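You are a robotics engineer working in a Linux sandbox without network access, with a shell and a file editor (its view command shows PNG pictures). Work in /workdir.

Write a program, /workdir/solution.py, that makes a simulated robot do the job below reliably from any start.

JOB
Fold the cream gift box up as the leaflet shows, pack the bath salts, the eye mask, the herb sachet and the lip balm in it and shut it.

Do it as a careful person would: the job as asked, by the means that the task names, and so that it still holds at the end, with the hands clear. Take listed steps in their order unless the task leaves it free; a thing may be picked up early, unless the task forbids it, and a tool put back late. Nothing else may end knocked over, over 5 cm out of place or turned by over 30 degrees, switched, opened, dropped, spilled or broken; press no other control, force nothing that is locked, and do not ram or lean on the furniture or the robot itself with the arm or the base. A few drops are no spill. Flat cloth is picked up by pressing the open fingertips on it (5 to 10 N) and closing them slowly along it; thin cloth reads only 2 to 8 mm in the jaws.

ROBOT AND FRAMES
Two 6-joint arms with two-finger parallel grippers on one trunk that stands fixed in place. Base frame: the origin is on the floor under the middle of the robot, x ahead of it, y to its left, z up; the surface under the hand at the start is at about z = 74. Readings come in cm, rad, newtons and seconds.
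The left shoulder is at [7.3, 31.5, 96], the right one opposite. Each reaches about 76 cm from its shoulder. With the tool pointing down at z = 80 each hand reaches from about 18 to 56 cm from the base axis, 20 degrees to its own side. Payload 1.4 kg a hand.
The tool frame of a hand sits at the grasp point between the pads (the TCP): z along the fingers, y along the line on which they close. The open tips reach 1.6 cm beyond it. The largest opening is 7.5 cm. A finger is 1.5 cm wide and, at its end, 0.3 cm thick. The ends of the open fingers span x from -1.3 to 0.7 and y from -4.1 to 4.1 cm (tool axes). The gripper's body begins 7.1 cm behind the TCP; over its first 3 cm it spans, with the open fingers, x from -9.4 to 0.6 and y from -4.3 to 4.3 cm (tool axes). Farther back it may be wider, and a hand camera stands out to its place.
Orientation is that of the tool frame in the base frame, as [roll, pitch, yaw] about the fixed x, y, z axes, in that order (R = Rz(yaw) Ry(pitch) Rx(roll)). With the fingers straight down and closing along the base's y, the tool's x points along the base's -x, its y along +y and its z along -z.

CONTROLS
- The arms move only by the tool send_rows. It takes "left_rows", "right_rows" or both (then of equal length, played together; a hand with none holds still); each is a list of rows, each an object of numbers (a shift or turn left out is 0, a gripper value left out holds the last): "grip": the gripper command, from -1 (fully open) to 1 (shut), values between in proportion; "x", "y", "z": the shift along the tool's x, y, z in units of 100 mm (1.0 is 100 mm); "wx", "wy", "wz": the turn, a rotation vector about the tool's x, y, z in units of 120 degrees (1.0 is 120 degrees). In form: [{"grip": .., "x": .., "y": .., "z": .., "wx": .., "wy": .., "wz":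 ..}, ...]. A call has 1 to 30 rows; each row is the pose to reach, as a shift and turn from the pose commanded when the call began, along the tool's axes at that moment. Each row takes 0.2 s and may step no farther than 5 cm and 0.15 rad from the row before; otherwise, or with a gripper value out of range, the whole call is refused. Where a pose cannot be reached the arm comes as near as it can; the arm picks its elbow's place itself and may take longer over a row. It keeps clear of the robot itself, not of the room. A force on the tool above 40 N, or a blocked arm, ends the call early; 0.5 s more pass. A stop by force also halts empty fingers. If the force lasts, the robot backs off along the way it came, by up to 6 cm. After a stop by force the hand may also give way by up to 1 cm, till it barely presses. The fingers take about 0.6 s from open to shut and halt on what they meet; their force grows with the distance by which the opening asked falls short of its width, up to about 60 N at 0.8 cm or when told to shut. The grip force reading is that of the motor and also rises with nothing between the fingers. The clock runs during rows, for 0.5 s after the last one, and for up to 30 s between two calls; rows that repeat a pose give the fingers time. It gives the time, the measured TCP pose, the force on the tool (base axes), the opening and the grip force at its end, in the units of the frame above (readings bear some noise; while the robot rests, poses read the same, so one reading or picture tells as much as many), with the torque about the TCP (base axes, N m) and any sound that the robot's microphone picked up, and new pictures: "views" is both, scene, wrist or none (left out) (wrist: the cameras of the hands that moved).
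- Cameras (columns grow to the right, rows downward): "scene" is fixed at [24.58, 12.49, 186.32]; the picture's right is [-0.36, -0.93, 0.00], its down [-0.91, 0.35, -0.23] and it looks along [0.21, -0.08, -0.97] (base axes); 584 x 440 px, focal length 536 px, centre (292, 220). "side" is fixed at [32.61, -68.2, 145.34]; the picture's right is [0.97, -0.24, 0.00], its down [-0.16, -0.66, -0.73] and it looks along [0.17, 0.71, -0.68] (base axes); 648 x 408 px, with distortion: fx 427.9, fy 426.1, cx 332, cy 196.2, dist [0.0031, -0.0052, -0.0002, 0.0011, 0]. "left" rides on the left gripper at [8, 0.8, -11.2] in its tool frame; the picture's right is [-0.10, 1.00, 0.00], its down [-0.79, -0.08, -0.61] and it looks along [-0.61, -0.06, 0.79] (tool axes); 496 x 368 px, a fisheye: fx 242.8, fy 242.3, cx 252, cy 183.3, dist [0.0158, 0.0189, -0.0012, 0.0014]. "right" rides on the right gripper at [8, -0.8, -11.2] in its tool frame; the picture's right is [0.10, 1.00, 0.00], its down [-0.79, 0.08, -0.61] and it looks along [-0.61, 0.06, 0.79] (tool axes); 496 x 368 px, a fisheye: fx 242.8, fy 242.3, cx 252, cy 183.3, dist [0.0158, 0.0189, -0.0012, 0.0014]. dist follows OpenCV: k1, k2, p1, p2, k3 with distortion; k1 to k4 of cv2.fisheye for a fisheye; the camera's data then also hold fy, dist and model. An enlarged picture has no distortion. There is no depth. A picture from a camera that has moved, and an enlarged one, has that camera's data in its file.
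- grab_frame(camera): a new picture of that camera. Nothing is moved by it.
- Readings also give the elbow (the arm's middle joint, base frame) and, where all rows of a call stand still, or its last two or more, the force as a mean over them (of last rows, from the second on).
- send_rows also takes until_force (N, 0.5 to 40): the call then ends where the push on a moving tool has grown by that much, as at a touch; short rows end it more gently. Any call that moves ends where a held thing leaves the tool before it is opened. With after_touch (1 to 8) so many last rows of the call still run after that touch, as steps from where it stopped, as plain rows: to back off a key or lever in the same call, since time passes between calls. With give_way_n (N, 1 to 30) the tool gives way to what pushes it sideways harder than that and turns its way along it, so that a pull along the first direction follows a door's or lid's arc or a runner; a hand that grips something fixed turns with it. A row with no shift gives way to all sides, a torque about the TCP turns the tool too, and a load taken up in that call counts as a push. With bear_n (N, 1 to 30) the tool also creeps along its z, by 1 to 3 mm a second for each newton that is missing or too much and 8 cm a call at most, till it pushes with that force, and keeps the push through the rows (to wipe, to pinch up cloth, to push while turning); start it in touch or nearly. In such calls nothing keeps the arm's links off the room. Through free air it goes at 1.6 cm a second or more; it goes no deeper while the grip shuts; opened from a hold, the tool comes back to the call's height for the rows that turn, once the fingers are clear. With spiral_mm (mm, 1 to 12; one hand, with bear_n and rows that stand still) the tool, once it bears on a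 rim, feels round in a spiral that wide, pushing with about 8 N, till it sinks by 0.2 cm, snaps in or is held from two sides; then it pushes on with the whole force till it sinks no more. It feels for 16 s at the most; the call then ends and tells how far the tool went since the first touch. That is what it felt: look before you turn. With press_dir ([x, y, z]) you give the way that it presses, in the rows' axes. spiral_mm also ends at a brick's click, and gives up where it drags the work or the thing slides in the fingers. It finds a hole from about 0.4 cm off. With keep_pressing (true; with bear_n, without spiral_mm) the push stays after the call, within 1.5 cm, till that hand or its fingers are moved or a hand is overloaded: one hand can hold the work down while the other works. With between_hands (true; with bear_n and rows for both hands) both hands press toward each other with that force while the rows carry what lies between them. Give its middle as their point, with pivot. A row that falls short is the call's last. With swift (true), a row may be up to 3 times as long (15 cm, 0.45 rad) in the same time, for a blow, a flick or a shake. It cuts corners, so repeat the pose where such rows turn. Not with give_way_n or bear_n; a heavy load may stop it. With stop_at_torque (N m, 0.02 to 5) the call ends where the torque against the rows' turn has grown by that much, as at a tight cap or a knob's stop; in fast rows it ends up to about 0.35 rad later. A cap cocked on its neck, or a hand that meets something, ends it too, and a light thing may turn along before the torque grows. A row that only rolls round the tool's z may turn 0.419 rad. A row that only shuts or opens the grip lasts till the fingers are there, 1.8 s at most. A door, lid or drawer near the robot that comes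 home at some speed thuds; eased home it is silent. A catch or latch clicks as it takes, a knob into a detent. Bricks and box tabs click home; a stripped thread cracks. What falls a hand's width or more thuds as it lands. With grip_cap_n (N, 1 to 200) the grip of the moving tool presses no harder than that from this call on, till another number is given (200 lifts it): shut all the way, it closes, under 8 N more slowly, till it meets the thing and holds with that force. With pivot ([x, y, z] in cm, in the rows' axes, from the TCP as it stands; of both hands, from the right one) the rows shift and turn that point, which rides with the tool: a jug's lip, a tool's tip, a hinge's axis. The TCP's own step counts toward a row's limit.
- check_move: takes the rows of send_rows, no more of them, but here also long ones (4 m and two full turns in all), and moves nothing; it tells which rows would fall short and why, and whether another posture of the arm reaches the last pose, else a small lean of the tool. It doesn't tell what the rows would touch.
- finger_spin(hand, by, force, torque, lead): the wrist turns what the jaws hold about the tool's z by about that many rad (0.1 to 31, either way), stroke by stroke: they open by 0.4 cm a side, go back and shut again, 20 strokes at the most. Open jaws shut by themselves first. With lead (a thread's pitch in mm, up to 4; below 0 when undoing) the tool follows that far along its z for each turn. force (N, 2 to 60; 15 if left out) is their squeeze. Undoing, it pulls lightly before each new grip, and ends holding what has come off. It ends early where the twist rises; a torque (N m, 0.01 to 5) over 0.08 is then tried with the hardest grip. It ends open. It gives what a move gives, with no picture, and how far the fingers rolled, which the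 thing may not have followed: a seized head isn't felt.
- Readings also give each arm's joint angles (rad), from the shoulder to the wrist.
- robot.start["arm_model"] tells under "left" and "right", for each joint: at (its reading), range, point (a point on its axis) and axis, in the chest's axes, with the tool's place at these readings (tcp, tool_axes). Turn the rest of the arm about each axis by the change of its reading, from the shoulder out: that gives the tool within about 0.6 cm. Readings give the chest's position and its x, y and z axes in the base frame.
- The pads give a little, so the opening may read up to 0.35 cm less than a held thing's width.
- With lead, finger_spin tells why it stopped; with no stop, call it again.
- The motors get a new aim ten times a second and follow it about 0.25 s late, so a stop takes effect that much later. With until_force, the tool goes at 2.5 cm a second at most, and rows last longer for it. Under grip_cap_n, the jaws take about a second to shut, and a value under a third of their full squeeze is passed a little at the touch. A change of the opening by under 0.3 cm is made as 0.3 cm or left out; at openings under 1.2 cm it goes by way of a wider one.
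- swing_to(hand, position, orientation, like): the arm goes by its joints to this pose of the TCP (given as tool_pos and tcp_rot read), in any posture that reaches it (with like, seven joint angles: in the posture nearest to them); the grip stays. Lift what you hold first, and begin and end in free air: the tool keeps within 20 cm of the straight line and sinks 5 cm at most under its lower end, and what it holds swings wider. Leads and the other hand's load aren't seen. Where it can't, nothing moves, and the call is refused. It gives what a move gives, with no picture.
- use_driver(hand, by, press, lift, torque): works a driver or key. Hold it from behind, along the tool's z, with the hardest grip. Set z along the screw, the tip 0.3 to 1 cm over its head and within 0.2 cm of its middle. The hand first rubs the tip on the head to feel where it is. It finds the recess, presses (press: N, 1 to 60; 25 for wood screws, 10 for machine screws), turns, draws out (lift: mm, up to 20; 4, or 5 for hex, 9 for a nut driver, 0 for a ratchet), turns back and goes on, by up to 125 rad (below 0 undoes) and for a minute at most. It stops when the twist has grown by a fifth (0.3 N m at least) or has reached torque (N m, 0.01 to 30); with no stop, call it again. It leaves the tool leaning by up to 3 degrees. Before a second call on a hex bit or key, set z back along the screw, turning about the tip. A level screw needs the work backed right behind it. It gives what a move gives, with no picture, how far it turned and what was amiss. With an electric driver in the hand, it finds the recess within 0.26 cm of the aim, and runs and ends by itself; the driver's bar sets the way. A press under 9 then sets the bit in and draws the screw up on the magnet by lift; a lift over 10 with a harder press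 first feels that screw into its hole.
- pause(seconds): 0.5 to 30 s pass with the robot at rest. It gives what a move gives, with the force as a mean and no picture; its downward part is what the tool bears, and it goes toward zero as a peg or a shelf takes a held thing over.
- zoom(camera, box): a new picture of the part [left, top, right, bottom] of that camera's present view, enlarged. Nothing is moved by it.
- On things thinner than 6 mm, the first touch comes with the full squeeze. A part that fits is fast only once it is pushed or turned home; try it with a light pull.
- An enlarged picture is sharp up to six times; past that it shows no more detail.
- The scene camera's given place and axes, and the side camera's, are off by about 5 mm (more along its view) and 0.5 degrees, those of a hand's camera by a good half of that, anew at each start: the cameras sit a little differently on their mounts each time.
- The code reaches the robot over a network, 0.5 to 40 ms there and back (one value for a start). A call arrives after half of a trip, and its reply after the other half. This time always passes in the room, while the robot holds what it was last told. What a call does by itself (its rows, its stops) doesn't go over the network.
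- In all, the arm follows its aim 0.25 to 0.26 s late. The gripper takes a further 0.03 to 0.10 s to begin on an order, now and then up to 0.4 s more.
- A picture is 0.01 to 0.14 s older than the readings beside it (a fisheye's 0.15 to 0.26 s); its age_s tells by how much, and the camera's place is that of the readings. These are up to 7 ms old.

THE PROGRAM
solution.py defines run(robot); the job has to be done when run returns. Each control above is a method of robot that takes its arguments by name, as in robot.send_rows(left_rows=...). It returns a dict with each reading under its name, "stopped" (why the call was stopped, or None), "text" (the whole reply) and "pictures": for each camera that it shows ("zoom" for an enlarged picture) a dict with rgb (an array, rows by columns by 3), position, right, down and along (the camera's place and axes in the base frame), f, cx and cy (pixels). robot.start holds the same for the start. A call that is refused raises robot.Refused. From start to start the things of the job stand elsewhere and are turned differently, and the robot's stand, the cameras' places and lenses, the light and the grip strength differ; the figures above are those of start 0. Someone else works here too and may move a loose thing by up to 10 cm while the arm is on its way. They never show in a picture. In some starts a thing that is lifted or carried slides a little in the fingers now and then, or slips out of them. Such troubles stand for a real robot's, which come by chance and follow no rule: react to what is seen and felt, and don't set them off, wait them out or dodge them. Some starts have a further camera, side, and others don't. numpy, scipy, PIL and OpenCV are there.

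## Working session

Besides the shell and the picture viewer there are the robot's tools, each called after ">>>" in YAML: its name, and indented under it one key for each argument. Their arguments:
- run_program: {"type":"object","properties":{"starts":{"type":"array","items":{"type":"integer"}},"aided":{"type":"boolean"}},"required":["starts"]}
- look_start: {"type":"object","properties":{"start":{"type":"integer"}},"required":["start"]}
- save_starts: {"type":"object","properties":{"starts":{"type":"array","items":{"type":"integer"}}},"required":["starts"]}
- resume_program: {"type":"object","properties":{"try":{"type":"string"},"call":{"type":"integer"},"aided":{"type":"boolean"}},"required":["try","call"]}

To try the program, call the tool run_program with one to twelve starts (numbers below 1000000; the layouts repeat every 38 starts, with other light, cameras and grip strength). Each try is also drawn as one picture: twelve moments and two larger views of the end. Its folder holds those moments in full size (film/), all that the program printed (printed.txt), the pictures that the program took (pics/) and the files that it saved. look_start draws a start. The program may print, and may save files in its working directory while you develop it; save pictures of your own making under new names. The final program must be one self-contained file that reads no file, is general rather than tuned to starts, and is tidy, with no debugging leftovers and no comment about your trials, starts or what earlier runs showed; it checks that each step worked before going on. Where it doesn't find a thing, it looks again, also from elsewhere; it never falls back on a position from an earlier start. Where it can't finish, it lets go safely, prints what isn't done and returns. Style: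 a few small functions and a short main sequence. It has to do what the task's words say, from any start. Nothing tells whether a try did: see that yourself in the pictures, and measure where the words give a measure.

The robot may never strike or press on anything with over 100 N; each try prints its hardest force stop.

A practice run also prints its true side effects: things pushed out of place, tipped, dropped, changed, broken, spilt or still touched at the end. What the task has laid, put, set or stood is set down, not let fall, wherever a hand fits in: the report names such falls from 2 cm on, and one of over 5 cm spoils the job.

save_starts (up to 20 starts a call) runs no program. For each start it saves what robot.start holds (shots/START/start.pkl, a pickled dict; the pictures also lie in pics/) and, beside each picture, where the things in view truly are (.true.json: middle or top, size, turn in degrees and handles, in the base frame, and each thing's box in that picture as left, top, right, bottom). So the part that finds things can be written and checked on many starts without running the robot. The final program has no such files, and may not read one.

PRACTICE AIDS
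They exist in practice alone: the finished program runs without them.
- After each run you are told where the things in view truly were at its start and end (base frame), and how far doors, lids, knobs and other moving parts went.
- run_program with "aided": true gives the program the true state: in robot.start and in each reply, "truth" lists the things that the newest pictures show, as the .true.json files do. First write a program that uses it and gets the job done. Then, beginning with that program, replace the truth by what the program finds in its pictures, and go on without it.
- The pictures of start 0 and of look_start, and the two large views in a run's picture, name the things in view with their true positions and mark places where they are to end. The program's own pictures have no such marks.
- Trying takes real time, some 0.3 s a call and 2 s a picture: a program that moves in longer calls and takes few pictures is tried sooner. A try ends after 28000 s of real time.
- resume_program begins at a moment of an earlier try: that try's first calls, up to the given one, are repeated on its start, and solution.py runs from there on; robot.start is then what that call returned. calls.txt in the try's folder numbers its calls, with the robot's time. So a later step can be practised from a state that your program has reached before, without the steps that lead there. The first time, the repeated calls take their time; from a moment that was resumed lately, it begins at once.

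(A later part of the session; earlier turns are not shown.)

```bash
cd /workdir && cat src/fold.py
```

```text
# ---------------------------------------------------------------- folding by pushing

Flap = namedtuple("Flap", "shares out end spots force first")
FLAPS = {   # how a bend is shared among its creases, the way out, its free end, places along that, the grip on it (N), the first lift
    "side+": Flap({"side+": 1.0}, np.array([1, 0, 0]), 13.5, (-3, 0, 3), 11.0, 22),
    "side-": Flap({"side-": 1.0}, np.array([-1, 0, 0]), 13.5, (-3, 0, 3), 11.0, 22),
    "front": Flap({"front": 0.62, "top": 0.2, "inner": 0.18}, np.array([0, -1, 0]), 18.08, (0,), 5.0, 36),
}
# Where the box is best placed for each part of the work: x, y and its turn.
FOR_WALLS, FOR_WINGS, FOR_LID = (37, -12, 175), (42, -9, 140), (38, -10, 165)
FOR_PACKING, FOR_SHUTTING = (35, -4, 160), (38, -17, 185)
OVERHANG_FROM = 27  # with the table's edge so far off, the near side can stick out over it
TAPER = 14.0        # degrees between a finger's back and the tool's axis
OVERBEND = 140      # a little past the most that a crease bends; only so it stays near a right angle
HEEL = np.array([-10.4, 0, -7.9])      # the corner of the gripper's body, from the fingertips
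ATTEMPTS = 7
CREEP = 4.0         # seconds for which a bend is held


def stages(*stops, by):
    """Evenly spaced rows of numbers through the stops; none changes by more than `by` at a time."""
    rows = [np.array(stops[0], float)]
    for a, b in zip(stops, stops[1:]):
        rows += list(np.linspace(a, b, int(np.abs(np.subtract(b, a)).max() / by) + 2)[1:])
    return rows


def crease_moment(angle, rest):
    """N cm that a crease takes at an angle, coming from the one at which it rests."""
    return 0.55 * np.clip(angle - rest, 0, 0.36 * angle + 6.4)


def flap_step(flap, option, now, angles, roll, depth, squeeze=0.0):
    """Shut fingers, rolled inward, with their back on a flap's free end and their tips `depth` past it."""
    spot, camera, pitch = option
    along, last = cross(flap.out, UP), list(flap.shares)[-1]
    panel = folded(angles)[last]
    axes = panel[:3, :3] @ np.column_stack([along, flap.out, UP])
    R = turn(along, roll) @ turn(flap.out, pitch) @ frame(-UP, camera * along)
    down = turn(along, roll + TAPER) @ -UP
    past = down if down @ axes[:, 2] < 0 else -axes[:, 1]
    tip = carry(panel, flap.end * flap.out + spot * along) + depth * past + 0.2 * turn(along, roll) @ flap.out
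    return Step(rigid(R, tip), 0.0, angles, axes, crease_moment(angles[last], now[last]) / 4.0, squeeze)


def bend(flap, angles):
    return sum(angles[name] for name in flap.shares)


def bent(flap, now, total):
    """A flap's angles when it is bent on from the present ones to that total."""
    return {name: now[name] + share * (total - bend(flap, now)) for name, share in flap.shares.items()}


def end_height(flap, angles):
    return carry(folded(angles)[list(flap.shares)[-1]], flap.end * flap.out)[2]


def prise_steps(flap, option, now):
    """A flap that lies flat rises by friction on its edge, so long as the finger's back overhangs it."""
    rows = stages((bend(flap, now), bend(flap, now)), (flap.first, flap.first - 5), by=flap.first / 6.9)
    return [flap_step(flap, option, now, bent(flap, now, a), roll, 0, flap.force) for a, roll in rows]


def side_steps(flap, option, now, depth):
    start = bend(flap, now)
    rows = stages((start, -10, depth, 8.0), (max(45, start + 5), -10, depth, 6.0), by=7)[:-1]
    rows += stages(rows.pop(), (75, 0, max(depth, 0.9), 2.0), (90, 0, 1.3, 0.0), (OVERBEND, 0, 1.3, 0.0), by=15)
    steps = [flap_step(flap, option, now, bent(flap, now, a), *more) for a, *more in rows]
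    return steps + [steps[-1]._replace(load=steps[-1].load + 2)]


def front_steps(flap, option, now, depth):
    rows = stages((now["front"], 1, -12, depth, 4.0), (max(48, now["front"] + 5), 6, -12, depth, 2.0), (84, 8, -15, 1.3, 0.0), by=10)
    return [flap_step(flap, option, now, dict(front=front, top=top, inner=top), *more) for front, top, *more in rows]


def roll_steps(flap, option, now, depth):
    """One of the open fingers carries the inner wall over the ears and tucks it in; the other comes to back the front wall."""
    hook, steps = now["top"] + now["inner"], []
    stops = [(bend(flap, now), now["front"], now["top"], 2.0, -15, -14.5), (84 + hook, 76, now["top"] + 2, 2.0, -26, -10.2)]
    stops += [stop for stop in ((162, 81, 3, 1.8, -35, -8.9), (171, 88, 4, 1.6, -32, -8.3), (185, 85, 5, 1.6, -23, -8.8), (197, 85, 8, 1.6, -15, -9.2),
                                (236, 85, 30, 1.6, 0, -9.5)) if stop[0] > 88 + hook]
    for a, front, top, depth, roll, behind in stages(*stops, by=12):
        step = flap_step(flap, option, now, dict(front=front, top=top, inner=a - front - top), roll, depth)
        closing = turn(cross(flap.out, UP), roll) @ flap.out
        width = np.clip((behind - step.pose[1, 3]) / closing[1], 1.3, 6.0) if a > 85 + hook else 4.2
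        step = step._replace(pose=shifted(step.pose, closing * width / 2), width=width)
        if a > 178:
            steps.append(step._replace(axes=-np.eye(3), load=np.interp(a, (160, 200, 230), (2, 6, 8))))
        else:
            steps.append(step._replace(axes=turn([-1, 0, 0], front) @ np.diag([-1, -1, 1]), load=(front - now["front"]) / 30,
                                       squeeze=np.interp(a, (150, 170), (0.7, 1.8))))
    return steps


def flap_options(flap):
    return [((pitch / 25) ** 2 + abs(spot) / 40, (spot, camera, pitch))
            for spot, camera, pitch in product(flap.spots, (1, -1), (0, -12, 12, -24, 24, -33, 33))]


def engage(work, arm, step):
    """Brings the fingertips to a flap's end, by way of the table if they belong on it. Returns how far off they read."""
    out = work.turned(unit(cross(UP, step.axes[:, 0])))
    travel(work, arm, shifted(work.belief.box @ step.pose, 1.2 * out + 1.2 * UP), step.width)
    work.aim(arm)
    start, down = work.belief.box @ step.pose, np.zeros(3)
    if step.pose[2, 3] > 0.3 or work.on_table(step.pose[:3, 3]) < 0:
        arm.move(shifted(start, 1.0 * out), pace=0.5)
        arm.settle(0.2)
    else:
        down = -4 * UP
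        arm.move(shifted(start, 0.9 * out - 0.2 * UP), pace=0.3, push=down / 2)
        start[2, 3] = arm.pose[2, 3]
    if step.squeeze > 5:
        arm.move(start, pace=0.25, push=-5 * out + down)
        arm.follow([arm.wanted] * 4, push=-step.squeeze * out + down)
    work.note(arm, step, arm.pose[:3, 3] - (work.belief.box @ step.pose)[:3, 3])
    return np.clip(arm.pose[:3, 3] - (work.belief.box @ step.pose)[:3, 3], -0.7, 0.7) * (step.squeeze > 5)


def prise(work, arm, steps):
    if sweep(work, arm, steps[1:], engage(work, arm, steps[0])):
        work.robot.pause(seconds=CREEP)
    arm.shift(2.0 * work.turned(unit(cross(UP, steps[0].axes[:, 0]))), pace=0.5)


def push_over(work, arm, steps, back):
    """Pushes a flap along the steps, holds it there, and goes back with it till it has sprung back."""
    offset = engage(work, arm, steps[0])
    if sweep(work, arm, steps[1:], offset):
        work.robot.pause(seconds=CREEP)
        arm.move(*[shifted(work.belief.box @ step.pose, offset) for step in back], pace=1.2)
    arm.shift(1.5 * UP)


def raise_side(work, arm, steps):
    back = [step for step in steps[::-1] if sum(step.angles.values()) > 60]
    push_over(work, arm, steps, back + [back[-1]._replace(pose=shifted(back[-1].pose, -back[-1].axes[:, 2]))])


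def raise_front(work, arm, steps):
    push_over(work, arm, steps, [steps[-1]._replace(pose=shifted(steps[-1].pose, [0, -5, 0]))])


def roll_over(work, arm, steps):
    """In the end the gripper's body presses on the wall's top while the jaws knead the inner wall, till both tabs click."""
    sweep(work, arm, steps[1:], engage(work, arm, steps[0]))
    R, clicks = steps[-1].pose[:3, :3], arm.clicks + 2
    pose, heel = rigid(R, [steps[-1].pose[0, 3], -7.45, 5.15 - (R @ HEEL)[2]]), wrench(-UP, work.turned(0.8 * R @ HEEL))
    arm.move(work.belief.box @ pose, pace=0.12, push=10 * heel, width=(arm.width, 1.05), hold=2)
    for force, width in product((20, 20, 21, 22, 23, 24, 24), (0.6, 1.6)):
        if arm.clicks < clicks and arm.lack[2] > -2:
            arm.follow([arm.wanted] * 5, push=force * heel, width=width)
            work.note(arm, steps[-1], arm.force)
    work.latched = arm.clicks >= clicks
    arm.follow([arm.wanted] * 4, width=3.0)
    arm.shift(7 * UP, width=(3.0, 6.8))


def fold_flap(work, name, make_steps, perform, done, may_prise=False, ways=None, also=()):
    """Folds a flap up from the table, with the other hand pressing the floor down."""
    flap, failed = FLAPS[name], []
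    spots = [(cross([*spot, 0], flap.out)[2] ** 2 / 8 + (spot @ flap.out[:2] - 2) ** 2 / 60, spot) for spot in FLOOR]

    def gap(option):
        """The room under the flap's end; a fingertip can't stand on the table close to its edge."""
        height, behind = end_height(flap, work.belief.angles), work.on_table(flap.end * flap.out + option[0] * cross(flap.out, UP))
        return 1.3 if behind < -2.0 else min(height, 1.3) if behind > 2.0 or height > 0.8 else -1.0

    @lru_cache(None)
    def keys(option, room):
        now = work.belief.angles
        steps = make_steps(flap, option, now if room > 0.3 else bent(flap, now, 10), max(room, 0.8))
        start = steps[0] if room > 0.3 else prise_steps(flap, option, now)[0]
        lifted = [] if room > 0.3 else prise_steps(flap, option, now)[-1:]
        return steps[::-4] + [start, start._replace(pose=shifted(start.pose, 1.2 * (flap.out + UP)))] + lifted

    def plan():
        options = [(cost + failed.count(option), option) for cost, option in ways or flap_options(flap) if gap(option) > (-1 if may_prise else 0.3)]
        return share_out(work, options, lambda option: keys(option, gap(option)), (*flap.shares, *also), partial(choose_pin, spots))

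    for attempt in range(ATTEMPTS):
        before = bend(flap, work.belief.angles)
        if done(work.belief.angles):
            return
        keys.cache_clear()
        arm, option, pin = with_room(work, FOR_WALLS, plan)
        pin_down(work, arm.partner, pin)
        brace(work, 0.5 * flap.force * flap.out)
        if gap(option) > 0.3:
            perform(work, arm, make_steps(flap, option, work.belief.angles, gap(option)))
        else:
            prise(work, arm, prise_steps(flap, option, work.belief.angles))
        work.look(arm)
        if bend(flap, work.belief.angles) < before + 3:
            failed.append(option)
    raise Trouble(f"the {name} doesn't stay up")


# ---------------------------------------------------------------- folding by gripping and turning

def grip_step(name, angles, middle, approach, camera, width=0.0):
    """Jaws on a panel's two faces: they come along `approach` and are centred on a point of the blank."""
    R = frame(approach, camera * cross(UP, approach))
    return Step(folded(angles)[name] @ rigid(R, np.array([*middle, CARD / 2]) + R @ [0.9, 0, 1.3]), width, angles)


def wall_hold(name, angle, spot, slant, camera):
    s = PANELS[name][2][0]
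    return grip_step(name, {name: angle}, (s * 11.8, spot), turn(UP, slant) @ [-s, 0, 0], camera)


def drawn_back(step):
    return step._replace(pose=step.pose @ rigid(np.eye(3), -3.8 * UP), width=max(step.width, 2.5))


def twist_steps(name, now, middle, approach, camera, early, *stops, lifts=(0, 0, 0)):
    """Open jaws come over a panel, turned `early` degrees ahead of it, shut, take it through the stops and leave it.
    lifts: the upward force (N) at each stop."""
    start = {key: now[key] for key in stops[-1]}
    over = grip_step(name, start, middle, approach, camera, 3.0 + early / 10)
    ahead = grip_step(name, {**start, name: start[name] + early}, middle, approach, camera)
    pad = rigid(np.eye(3), [-0.9, 0, -1.3])
    over = over._replace(pose=rigid(ahead.pose[:3, :3], (over.pose @ pad)[:3, 3]) @ inverse(pad))
    rows = stages(*[[lift, *(stop[key] for key in start)] for lift, stop in zip((0, *lifts), (ahead.angles, *stops))], by=7)
    steps = [grip_step(name, dict(zip(start, row)), middle, approach, camera)._replace(load=lift) for lift, *row in rows]
    return [drawn_back(over), over, *steps, drawn_back(steps[-1])]


def rest_after(angle):
    return 0.64 * (angle - 12)


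def peaks(steps, names):
    """The steps at which these creases are bent most."""
    return sorted({int(np.argmax([step.angles[name] for step in steps])) for name in names})


def twist(work, arm, names, steps):
    """Plays such steps, and waits where a crease is bent most."""
    travel(work, arm, work.belief.box @ steps[0].pose, steps[0].width)
    work.aim(arm)
    poses, reached = [work.belief.box @ step.pose for step in steps], 2
    arm.move(poses[0])
    arm.settle(0.2)
    arm.move(poses[1], pace=1.2)
    arm.move(poses[2], pace=0.5, width=(steps[1].width, 0), hold=3)
    work.note(arm, steps[2], np.zeros(3))
    for peak in peaks(steps, names):
        arm.move(*poses[reached + 1:peak + 1], pace=2.0, push=steps[peak].load * UP)
        work.robot.pause(seconds=CREEP)
        work.note(arm, steps[peak], np.zeros(3))
        reached = peak
    if steps[0].base == "floor":
        arm.move(*poses[reached + 1:-1], pace=2.0)
    else:
        arm.move(*poses[reached + 1:-2], pace=2.0)
        let_go(work)
        arm.move(poses[-2], pace=1.0)
    arm.grip(steps[-1].width, hold=1)
    arm.move(poses[-1], pace=1.5)


def fold_by_twist(work, names, options, make_steps, touching, spots, liked, done):
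    @lru_cache(None)
    def keys(option):
        steps = make_steps(work.belief.angles, *option)
        return [steps[k] for k in (*peaks(steps, names), 0, 1, peaks(steps, names)[0] // 2 + 1, -1)]

    for attempt in range(4):
        if done(work.belief.angles):
            return
        keys.cache_clear()
        arm, option, pin = with_room(work, liked, lambda: share_out(work, options, keys, touching, spots and partial(choose_pin, spots)))
        pin_down(work, arm.partner, pin) if spots else stand_back(work, arm.partner)
        twist(work, arm, names, make_steps(work.belief.angles, *option))
        work.look(arm)
    raise Trouble(f"the {names[0]} doesn't stay folded")


def fold_ear(work, name):
    side, (s, e) = PANELS[name][0], np.sign(PANELS[name][3][0])

    def make_steps(now, camera, early, slant, end):
        return twist_steps(name, now, (s * 12.0, e * 11.1), turn(UP, slant) @ [-s, 0, 0], camera, early,
                           {side: 87, name: now[name] + early + 10}, {side: 87, name: end}, {side: 84, name: rest_after(end) + 4})

    options = [((early / 35) ** 2 + (slant / 20) ** 2 + (155 - end) / 10, (camera, early, slant, end)) for camera, early, slant, end
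               in product((1, -1), (0, 15, 30, 42), (0, -10, 10, -20, 20), (155, 145, 115))
               if rest_after(end) > work.belief.angles[name] + 5]
    spots = [(0.0, spot) for spot in [*product((-4, 0, 4), (-4, 4)), (0, 0), *product((-4, 0, 4), (-15.5, 17, 23))]]
    fold_by_twist(work, [name], options, make_steps, (name, side), spots, FOR_WALLS, lambda now: now[name] > 79)


def crease_front(work):
    """Turns the inner wall over while the front wall leans out; a mere push would bend the front wall too far."""
    def make_steps(now, camera, spot, slant, front, end):
        return twist_steps("inner", now, (spot, -16.7), turn(UP, slant) @ [0, 1, 0], camera, 10,
                           {"front": front, "top": 10, "inner": end}, {"front": 42, "top": 2, "inner": rest_after(end)}, lifts=(-5, 0))

    options = [((slant / 30) ** 2 + abs(spot) / 20 + (125 - end) / 12 + (35 - front) / 30, (camera, spot, slant, front, end))
               for camera, spot, slant, front, end in product((1, -1), (0, -2, 2), (0, -15, 15, -30, 30), (35, 22, 12), (125, 112, 100))]
    fold_by_twist(work, ["inner"], options, make_steps, ("inner", "top"), None, FOR_WALLS, lambda now: now["top"] + now["inner"] > 54)


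def raise_back(work):
    """Lifts the lid by its far end, which starts its crease, and then pulls the back wall upright."""
    def make_steps(now, camera, early, spot, slant):
        return twist_steps("flap", now, (spot, 30.6), turn(UP, slant) @ [0, -1, 0], camera, early, {"back": 22, "lid": 66, "flap": 12},
                           {"back": 88, "lid": 18, "flap": 0}, {"back": 42, "lid": 24, "flap": 10}, lifts=(0, 5, 0))

    options = [(((early - 30) / 25) ** 2 + (slant / 30) ** 2 + abs(spot) / 20, (camera, early, spot, slant))
               for camera, early, spot, slant in product((1, -1), (0, 20, 30, 42), (0, -3, 3), (0, -15, 15, -30, 30))]
    fold_by_twist(work, ["back", "lid"], options, make_steps, ("flap", "lid"), ON_FLOOR, FOR_LID, lambda now: now["back"] > 33)


def fold_wing(work, name):
    """A wing passes inside the side wall only if it stands square. The tuck flap gives way to the hand."""
    s = np.sign(PANELS[name][2][0])

    def make_steps(now, early, slant):
        held = {"back": now["back"], "lid": now["lid"]}
        return twist_steps(name, now, (s * 11.8, 25.1), turn(UP, -s * slant) @ [0, -1, 0], -s, early,
                           {**held, "flap": -30, name: 155}, {**held, "flap": 0, name: 92})

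    options = [((early / 35) ** 2 + ((slant - 26) / 15) ** 2, (early, slant)) for early, slant in product((0, 15, 30, 42), (20, 27, 38))]
    fold_by_twist(work, [name], options, make_steps, (name, "lid", "flap"), ON_FLOOR, FOR_WINGS, lambda now: now[name] > 83)


def fold_tuck(work):
    def make_steps(now, camera, early, spot, slant, back):
        return twist_steps("flap", now, (spot, 30.6), turn(UP, slant) @ [0, -1, 0], camera, early,
                           {"back": back, "lid": back - 18, "flap": OVERBEND}, {"back": back + 14, "lid": back, "flap": rest_after(OVERBEND)})

    options = [((early / 35) ** 2 + (slant / 30) ** 2 + abs(spot) / 20 + (25 - back) / 5, (camera, early, spot, slant, back))
               for camera, early, spot, slant, back in product((1, -1), (0, 25), (0, -3, 3), (0, -15, 15, -30, 30), (25, 20, 15))]
    fold_by_twist(work, ["flap"], options, make_steps, ("flap", "lid"), ON_FLOOR, FOR_LID, lambda now: now["flap"] > 66)


def tip_floor(work, name, walls):
    """Starts a wall's crease: one hand presses that wall down, the other lifts the floor by a side that is up."""
    at, out = (np.array([*v, 0.0]) for v in PANELS[name][1:3])

    def make_steps(now, wall, spot, slant, camera, end):
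        hold = wall_hold(wall, now[wall], spot, slant, camera)
        steps = [hold._replace(pose=inverse(folded({name: a})[name]) @ hold.pose, angles={name: a}, base=name)
                 for a, in stages((0,), (end,), (rest_after(end),), by=5)]
        return [drawn_back(steps[0]._replace(width=3.5)), steps[0]._replace(width=3.5), *steps, steps[0], drawn_back(steps[0])]

    options = [(abs(spot + 3 * out[1]) / 10 + (slant / 30) ** 2 + (42 - end) / 10, (wall, spot, slant, camera, end))
               for wall, spot, slant, camera, end in product(walls, (0, -3, 3), (0, -15, 15, -30, 30), (1, -1), (42, 33))]
    spots = [(abs(along) / 10, (at + 2 * out + along * cross(UP, out))[:2]) for along in (-5, -2.5, 0, 2.5, 5)]
    fold_by_twist(work, [name], options, make_steps, (name, *walls), spots, FOR_WALLS, lambda now: now[name] > 10)


def fold_sides(work):
    far, near = ("side-", "side+") if work.turned([1, 0, 0])[0] < 0 else ("side+", "side-")
    fold_flap(work, far, side_steps, raise_side, lambda now: now[far] > 72, may_prise=True)
    if work.edge < OVERHANG_FROM:
        tip_floor(work, near, [far])
    fold_flap(work, near, side_steps, raise_side, lambda now: now[near] > 72)


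def roll_front(work):
    ways = [(cost, (spot * camera, camera, -pitch * camera)) for (cost, pitch), spot, camera in product(((0, 25), (1, 20)), (5, 4, 6.3), (1, -1))]
    fold_flap(work, "front", roll_steps, roll_over, lambda now: work.latched, ways=ways, also=("front ear+", "front ear-"))
```

```bash
cd /workdir && cat src/place.py src/pack.py
```

```text
# ---------------------------------------------------------------- putting the box where the hands have room

EASY = 4.0          # a plan that costs less is good enough
DRAG_FORCE = 8.0


@contextmanager
def supposing(work, place):
    """Lets the box stand elsewhere, in thought."""
    index, real = work.belief.index["box"], work.belief["box"]
    work.belief.x[index] = place
    yield
    work.belief.x[index] = real


def card_points(work):
    return place_points(np.array(list(folded(work.belief.angles).values()))[EDGE_PANEL], EDGE_POINT)[::3]


def clearance(work, points, place):
    """The least by which the card is clear of things and of the trunk, and its middle behind the table's edge."""
    points = carry(placed(place), points)
    return min(gap_between(np.pad(points, ((0, 0), (0, 1))), work.things) - 1.5, points[:, 0].min() - TRUNK_FRONT - 1.5,
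               points[:, 0].mean() - work.edge - 3, place[0] - work.edge - 4)


def walls_up(work):
    return [name for name in ("side+", "side-") if work.belief.angles[name] > 60]


def free_places(work, liked):
    """Places to which the box can be slid, those near the one liked first. A flat blank keeps its turn."""
    here, points = work.belief["box"], card_points(work)
    turns = np.radians(liked[2] + np.arange(-45, 46, 15)) if walls_up(work) else here[3:]
    places = [np.array([x, y, here[2], here[3] + (yaw - here[3] + np.pi) % (2 * np.pi) - np.pi])
              for x, y, yaw in product(liked[0] + np.arange(-3, 16, 3), liked[1] + np.arange(-16, 13, 4), turns)]
    places.sort(key=lambda p: np.hypot(p[0] - liked[0], (p[1] - liked[1]) / 2) + 8 * (1 - np.cos(p[3] - np.radians(liked[2]))) ** 0.5)
    least = min(clearance(work, points, here) - 0.3, 0)
    return (p for p in places if clearance(work, points, p) > 0
            and all(clearance(work, points, between) > least for between in np.linspace(here, p, 8)))


def holds(work):
    """Ways to take hold of the box, with their cost: jaws on a side wall, or else a finger on the floor."""
    now = work.belief.angles
    if walls_up(work):
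        return [(abs(spot) / 20 + (slant / 30) ** 2, wall_hold(name, 86, spot, slant, camera))
                for name, spot, slant, camera in product(walls_up(work), (0, -3, 3), (0, -20, 20), (1, -1))]
    return [((tilt / 50) ** 2 + np.hypot(*spot) / 30, Step(rigid(lean(way, tilt, way + camera), [*spot, CARD]), 0.0, now, -np.eye(3), DRAG_FORCE))
            for spot, way, tilt, camera in product(((0, 0), (0, -5), (0, 5), (5, 0)), range(0, 360, 45), (8, 25), (0, 90, -90))]


def slide(work, place):
    """Slides the box towards a place, as far as one hand can with one hold."""
    here, gripped = work.belief["box"], bool(walls_up(work))

    def cost(option, budget):
        arm, step, part = option
        total = 0.0
        for at in np.linspace(here + part * (place - here), here, 4):
            with supposing(work, at):
                total = max(total, stroke_cost(work, arm, [step, drawn_back(step)], PANELS)[0])
            if total > min(budget, UNFIT):
                return np.inf
        return total

    best, _ = cheapest([(so_far + 6 * (1 - part), (arm, step, part)) for so_far, step in holds(work)
                        for arm in work.arms for part in (1.0, 0.6, 0.3)], cost)
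    if not best:
        raise Trouble("no hand can move the box")
    arm, step, part = best
    park(work, arm.partner)
    travel(work, arm, work.belief.box @ drawn_back(step).pose, 3.5 * gripped)
    work.aim(arm)
    here = work.belief["box"]
    arm.move(work.belief.box @ step.pose, pace=1.0)
    push = np.zeros(3) if gripped else DRAG_FORCE * (0.5 * unit((place - here)[:3] * [1, 1, 0]) - UP)
    arm.grip(0, hold=1) if gripped else arm.press(push * UP)
    held, start = inverse(work.belief.box) @ arm.goal, arm.pose
    arm.follow([arm.wanted] * 2, push=push)
    arm.move(*[placed(at) @ held for at in np.linspace(here, here + part * (place - here), 9)[1:]], pace=1.2, push=push, hold=2)
    box = arm.pose @ inverse(start) @ work.belief.box
    turned = rotvec(box[:3, :3] @ work.belief.box[:3, :3].T)[2] * gripped
    work.belief.assume("box", [*box[:2, 3], here[2], here[3] + turned], [1.0, 1.0, 0.05, 0.06])
    arm.grip(3.0, hold=1) if gripped else arm.follow([arm.wanted] * 3)
    arm.move(arm.goal @ rigid(np.eye(3), -4 * UP), pace=1.5)
    work.look(arm)
    return part == 1


def bring(work, place):
    let_go(work)
    for attempt in range(5):
        if slide(work, place):
            return
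    raise Trouble("the box doesn't get to its place")


def with_room(work, liked, plan):
    """plan() gives a cost and what is to be done; if that is too awkward where the box stands, the box is moved first."""
    for attempt in range(4):
        cost, *found = plan()
        if cost < EASY * (1 + attempt) and cost < UNFIT:
            return found
        let_go(work)
        tried = []
        for place in islice(free_places(work, liked), 60):
            with supposing(work, place):
                tried.append((plan()[0], place))
            if tried[-1][0] < 0.75 * EASY + len(tried) / 15:
                break
        lowest, place = min(tried, key=lambda pair: pair[0], default=(np.inf, None))
        if lowest < min(cost - 1, UNFIT):
            bring(work, place)
        elif cost < UNFIT:
            return plan()[1:]
    raise Trouble("the hands find no room for it")


# ---------------------------------------------------------------- packing

BERTHS = list(product((-3.7, 3.7), (-2.7, 3.6)))
GIFT_GRIP, GIFT_DRAG = 8.0, 2.5
CARRY_HEIGHT = TABLE + 9.0
GRASPS = [((pitch / 35) ** 2 + (roll / 8) ** 2, (camera, pitch, roll))
          for camera, pitch, roll in product((1, -1), (0, 15, 30, 42, -15), (0, 9, -9))]


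def grasp(camera, pitch, roll):
    """The hand's pose in a gift's own frame, with the jaws across its width."""
    R = turn(UP, 90 - 90 * camera) @ turn([1, 0, 0], roll) @ turn([0, 1, 0], pitch) @ frame(-UP, [1, 0, 0])
    return rigid(R, R @ [0.5, 0, 0.5])


def berth_pose(name, berth, way, pitch, roll):
    """A gift in the box; it may be set down on one edge first."""
    R = turn(UP, way) @ turn([1, 0, 0], roll) @ turn([0, 1, 0], pitch)
    return rigid(R, [*berth, CARD + np.abs(R[2]) @ GIFTS[name].size / 2])


def reach_cost(work, arm, pose, width):
    """For fingers that go down among the gifts."""
    if joint_margin(arm.hand, pose) < 0.06:
        return np.inf
    return awkward(work, arm.hand, joints_for(arm.hand, shifted(pose, 3.5 * UP)), width, work.panels({}))[0]


def plan_packing(work, name, berth):
    """The cost, the arm, its grasp and the gift's pose in the box."""
    width, options = GIFTS[name].size[1], []
    for arm, (cost, option) in product(work.arms, GRASPS):
        cost += reach_cost(work, arm, placed(work.gifts[name]) @ grasp(*option), OPEN)
        options += [(cost + (pitch / 10) ** 2 + (roll / 15) ** 2, (arm, grasp(*option), berth_pose(name, berth, way, pitch, roll)))
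                    for way, pitch, roll in product((0, 180), (0, -10, 10), (0, -12, 12)) if cost < UNFIT]

    def cost(option, budget):
        pose = option[2] @ option[1]
        return stroke_cost(work, option[0], [Step(pose, width + 1, {}), Step(shifted(pose, 7 * UP), width + 1, {})], ("floor",))[0]

    best, lowest = cheapest(options, cost)
    return (lowest, *(best or (None,) * 3))


def next_gift(work, names):
    """The plan for the first of these gifts; the berths are shared out so that the others get in, too."""
    free = [berth for berth in BERTHS if berth not in work.packed.values()]
    plans = {pair: plan_packing(work, *pair) for pair in product(names, free)}
    berths = min(permutations(free), key=lambda berths: sum(min(plans[pair][0], 20 + 10 * (pair[0] == names[0])) for pair in zip(names, berths)))
    return (*plans[names[0], berths[0]], names[0], berths[0])


def grasp_cost(work, place):
    return min(cost + reach_cost(work, arm, placed(place) @ grasp(*option), OPEN) for arm, (cost, option) in product(work.arms, GRASPS))


def draw_nearer(work, name):
    """Takes a far gift by its ends and brings it along the board to where a hand can grip its sides."""
    def cost(option, budget):
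        return max(reach_cost(work, option[0], placed(place) @ option[1], OPEN) for place in (here, there))

    here = work.gifts[name]
    there = min((np.array([*carry(work.board, [0, y, 0])[:2], *here[2:]]) for y in range(-11, 12, 2)),
                key=lambda place: grasp_cost(work, place) + abs(np.linalg.norm(place - here) - 6) / 8)
    best, lowest = cheapest([((pitch / 35) ** 2 + (roll / 8) ** 2, (arm, rigid(turn(UP, 90), 0.1 * UP) @ grasp(camera, pitch, roll)))
                             for arm, camera, pitch, roll in product(work.arms, (1, -1), (15, 30, 42, 51), (0, 7, -7))], cost)
    if lowest > UNFIT:
        raise Trouble(f"the {name} is out of reach")
    arm, held = best
    if pick(work, arm, name, held, GIFTS[name].size[0]):
        lower(arm, placed(there) @ held, 3.5)
        work.gifts[name] = there


def at_height(pose, z):
    return shifted(pose, (z - pose[2, 3]) * UP)


def pick(work, arm, name, held, width):
    """Comes over a gift, following it if it has been moved, and takes it up. Tells whether it is in the hand."""
    park(work, arm.partner)
    for _ in range(3):
        if reach_cost(work, arm, placed(work.gifts[name]) @ held, OPEN) > UNFIT:
            return False
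        travel(work, arm, shifted(placed(work.gifts[name]) @ held, 3.5 * UP), min(width + 2.6, OPEN))
        if work.see_gift(name, arm) < 1.5:
            break
    pose = placed(work.gifts[name]) @ held
    arm.move(shifted(pose, 2.5 * UP), pace=1.0)
    arm.settle(0.12)
    arm.move(pose, pace=0.6)
    arm.settle(0.25)
    arm.grip(0, hold=4, grip_cap_n=GIFT_GRIP)
    gripped = abs(arm.width - width) < 0.6
    if not gripped:
        arm.grip(OPEN)
    arm.shift(3.5 * UP, pace=1.2)
    return gripped and abs(arm.width - width) < 0.6


def lower(arm, pose, height):
    """Comes down from that height, sets a gift down, lets go of it and rises again."""
    arm.move(shifted(pose, height * UP), shifted(pose, 3 * UP), pace=1.0)
    arm.settle(0.15)
    arm.move(shifted(pose, 0.8 * UP), pace=0.5)
    arm.settle(0.15)
    arm.move(pose, pace=0.4, push=-1.5 * UP, hold=1)
    arm.press(0 * UP)
    arm.grip(min(arm.width + 1.6, OPEN), hold=1, grip_cap_n=200)
    arm.shift(height * UP, pace=1.2)


def put_in(work, arm, name, held, target):
    """Tells whether the gift got into the box."""
    arm.move(arm.goal @ rigid(np.eye(3), (CARRY_HEIGHT - arm.goal[2, 3]) / arm.goal[2, 2] * UP), pace=1.5)
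    travel(work, arm, at_height(work.belief.box @ target @ held, CARRY_HEIGHT))
    if arm.width < GIFTS[name].size[1] - 0.7:
        return False
    work.aim(arm)
    lower(arm, work.belief.box @ target @ work.see_in_hand(name, arm, held), 7.5)
    return True


def pack(work):
    let_go(work)
    for attempt in range(14):
        left = [name for name in GIFTS if name not in work.packed]
        near = [name for name in left if grasp_cost(work, work.gifts[name]) < 2.5]
        if not left:
            return
        if not near:
            draw_nearer(work, min(left, key=lambda name: work.gifts[name][0]))
            continue
        arm, held, target, name, berth = with_room(work, FOR_PACKING, lambda: next_gift(work, near))
        print("  ", name, berth, arm.hand, held[:3, 2], target[:3, 0])
        if pick(work, arm, name, held, GIFTS[name].size[1]) and put_in(work, arm, name, held, target):
            work.packed[name] = berth
    raise Trouble("the gifts don't get into the box")


# ---------------------------------------------------------------- shutting

TUCK_GRIP = 30.0
FRONT = ("front", "top", "inner", "front ear+", "front ear-")


def lid_step(option, back, lid, flap, roll, width, load=0.0):
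    """The jaws straddle the lid's far end and the tuck flap, with one finger behind the lid."""
    spot, camera, pitch = option
    angles, rolled = {"back": back, "lid": lid, "flap": flap}, turn([1, 0, 0], roll)
    panel = folded(angles)["lid"]
    tip = carry(panel, [spot, 27.6, 0]) - np.interp(back + lid, (105, 158), (4.4, 3.5)) * turn([1, 0, 0], max(roll, back + lid - 90)) @ UP
    R = rolled @ turn([0, 1, 0], pitch) @ frame(-UP, [camera, 0, 0])
    return Step(rigid(R, tip - rolled[:, 1] * width / 2), width, angles, panel[:3, :3], load)


def lowering_steps(now, option):
    back, lid, flap = now["back"], now["lid"], now["flap"]
    stops = [stop for stop in ((55, 43, flap, -15, OPEN, 1), (79, 51, flap, 0, 7.0, 1.5), (88, 70, flap, 13, 6.0, 3)) if stop[0] + stop[1] > back + lid + 5]
    steps = [lid_step(option, *row) for row in stages((back, lid, flap, -20, OPEN, 0), *stops, by=4)]
    return [steps[0]._replace(pose=shifted(steps[0].pose, by)) for by in ([0, 3.5, 6], [0, 1.5, 0])] + steps


def tucking_steps(option, width):
    return [lid_step(option, 90, *row) for row in ((81, 112, 26, width, 4), (85, 95, 17, 4.6, 5), (90, 90, 0, 4.6, 8))]


def choose_stop(work, arm, steps, others):
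    """Shut fingers before the front wall, leaning away from it; the box would slide off otherwise."""
    options = [((pitch / 30) ** 2 + abs(spot - steps[0].pose[0, 3]) / 3 + roll / 100,
                rigid(turn([1, 0, 0], roll) @ turn([0, 1, 0], pitch) @ frame(-UP, [camera, 0, 0]), [spot, -8.5, 3.3]))
               for spot, camera, roll, pitch in product((0, -2, 2), (1, -1), (35, 45, 57), (0, -20, 20, -35, 35))]
    return cheapest(options, lambda pose, _: stroke_cost(work, arm, [Step(pose, 0.0, {})], FRONT, others)[0])


def tuck_in(work, arm, option):
    """The jaws pinch the tuck flap under, steer it behind the front wall, and press the lid home."""
    if np.linalg.norm(arm.lack) > 1.8:
        raise Trouble("the lid catches on the walls")
    arm.grip(0, hold=4, grip_cap_n=TUCK_GRIP)
    work.note(arm, tucking_steps(option, 3)[0], np.array([arm.width]))
    if not 1.0 < arm.width < 4.0:
        raise Trouble("the jaws miss the tuck flap")
    first, *rest = tucking_steps(option, arm.width)
    sweep(work, arm, [first])
    if arm.lack[2] < -1.6:
        raise Trouble("the tuck flap catches on the front wall")
    sweep(work, arm, rest)
    arm.press(work.turned([0, -5, -11]))
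    work.robot.pause(seconds=CREEP)
    work.note(arm, rest[-1], np.array([arm.width]))
    arm.follow([arm.wanted] * 3)
    arm.shift(7 * UP)


def shut(work):
    def keys(option):
        return tucking_steps(option, 3.0)[::2] + lowering_steps(work.belief.angles, option)[::4]

    options = [((pitch / 25) ** 2 + abs(spot) / 10, (spot, camera, pitch)) for spot, camera, pitch in product((0, -2, 2), (1, -1), (0, 12, -12, 24, -24))]
    arm, option, stop = with_room(work, FOR_SHUTTING, lambda: share_out(work, options, keys, ("lid", "flap", *FRONT), choose_stop))
    stand_back(work, arm)
    travel(work, arm.partner, work.belief.box @ shifted(stop, [0, -1.5, 0]), 0)
    work.aim(arm.partner)
    arm.partner.move(work.belief.box @ stop, pace=0.5)
    travel(work, arm, work.belief.box @ lowering_steps(work.belief.angles, option)[0].pose, OPEN)
    work.aim(arm)
    steps = lowering_steps(work.belief.angles, option)
    arm.move(*[work.belief.box @ step.pose for step in steps[:2]], pace=1.2)
    sweep(work, arm, steps[2:])
    tuck_in(work, arm, option)
    work.look(arm)
    withdraw(work)
    work.look()
```

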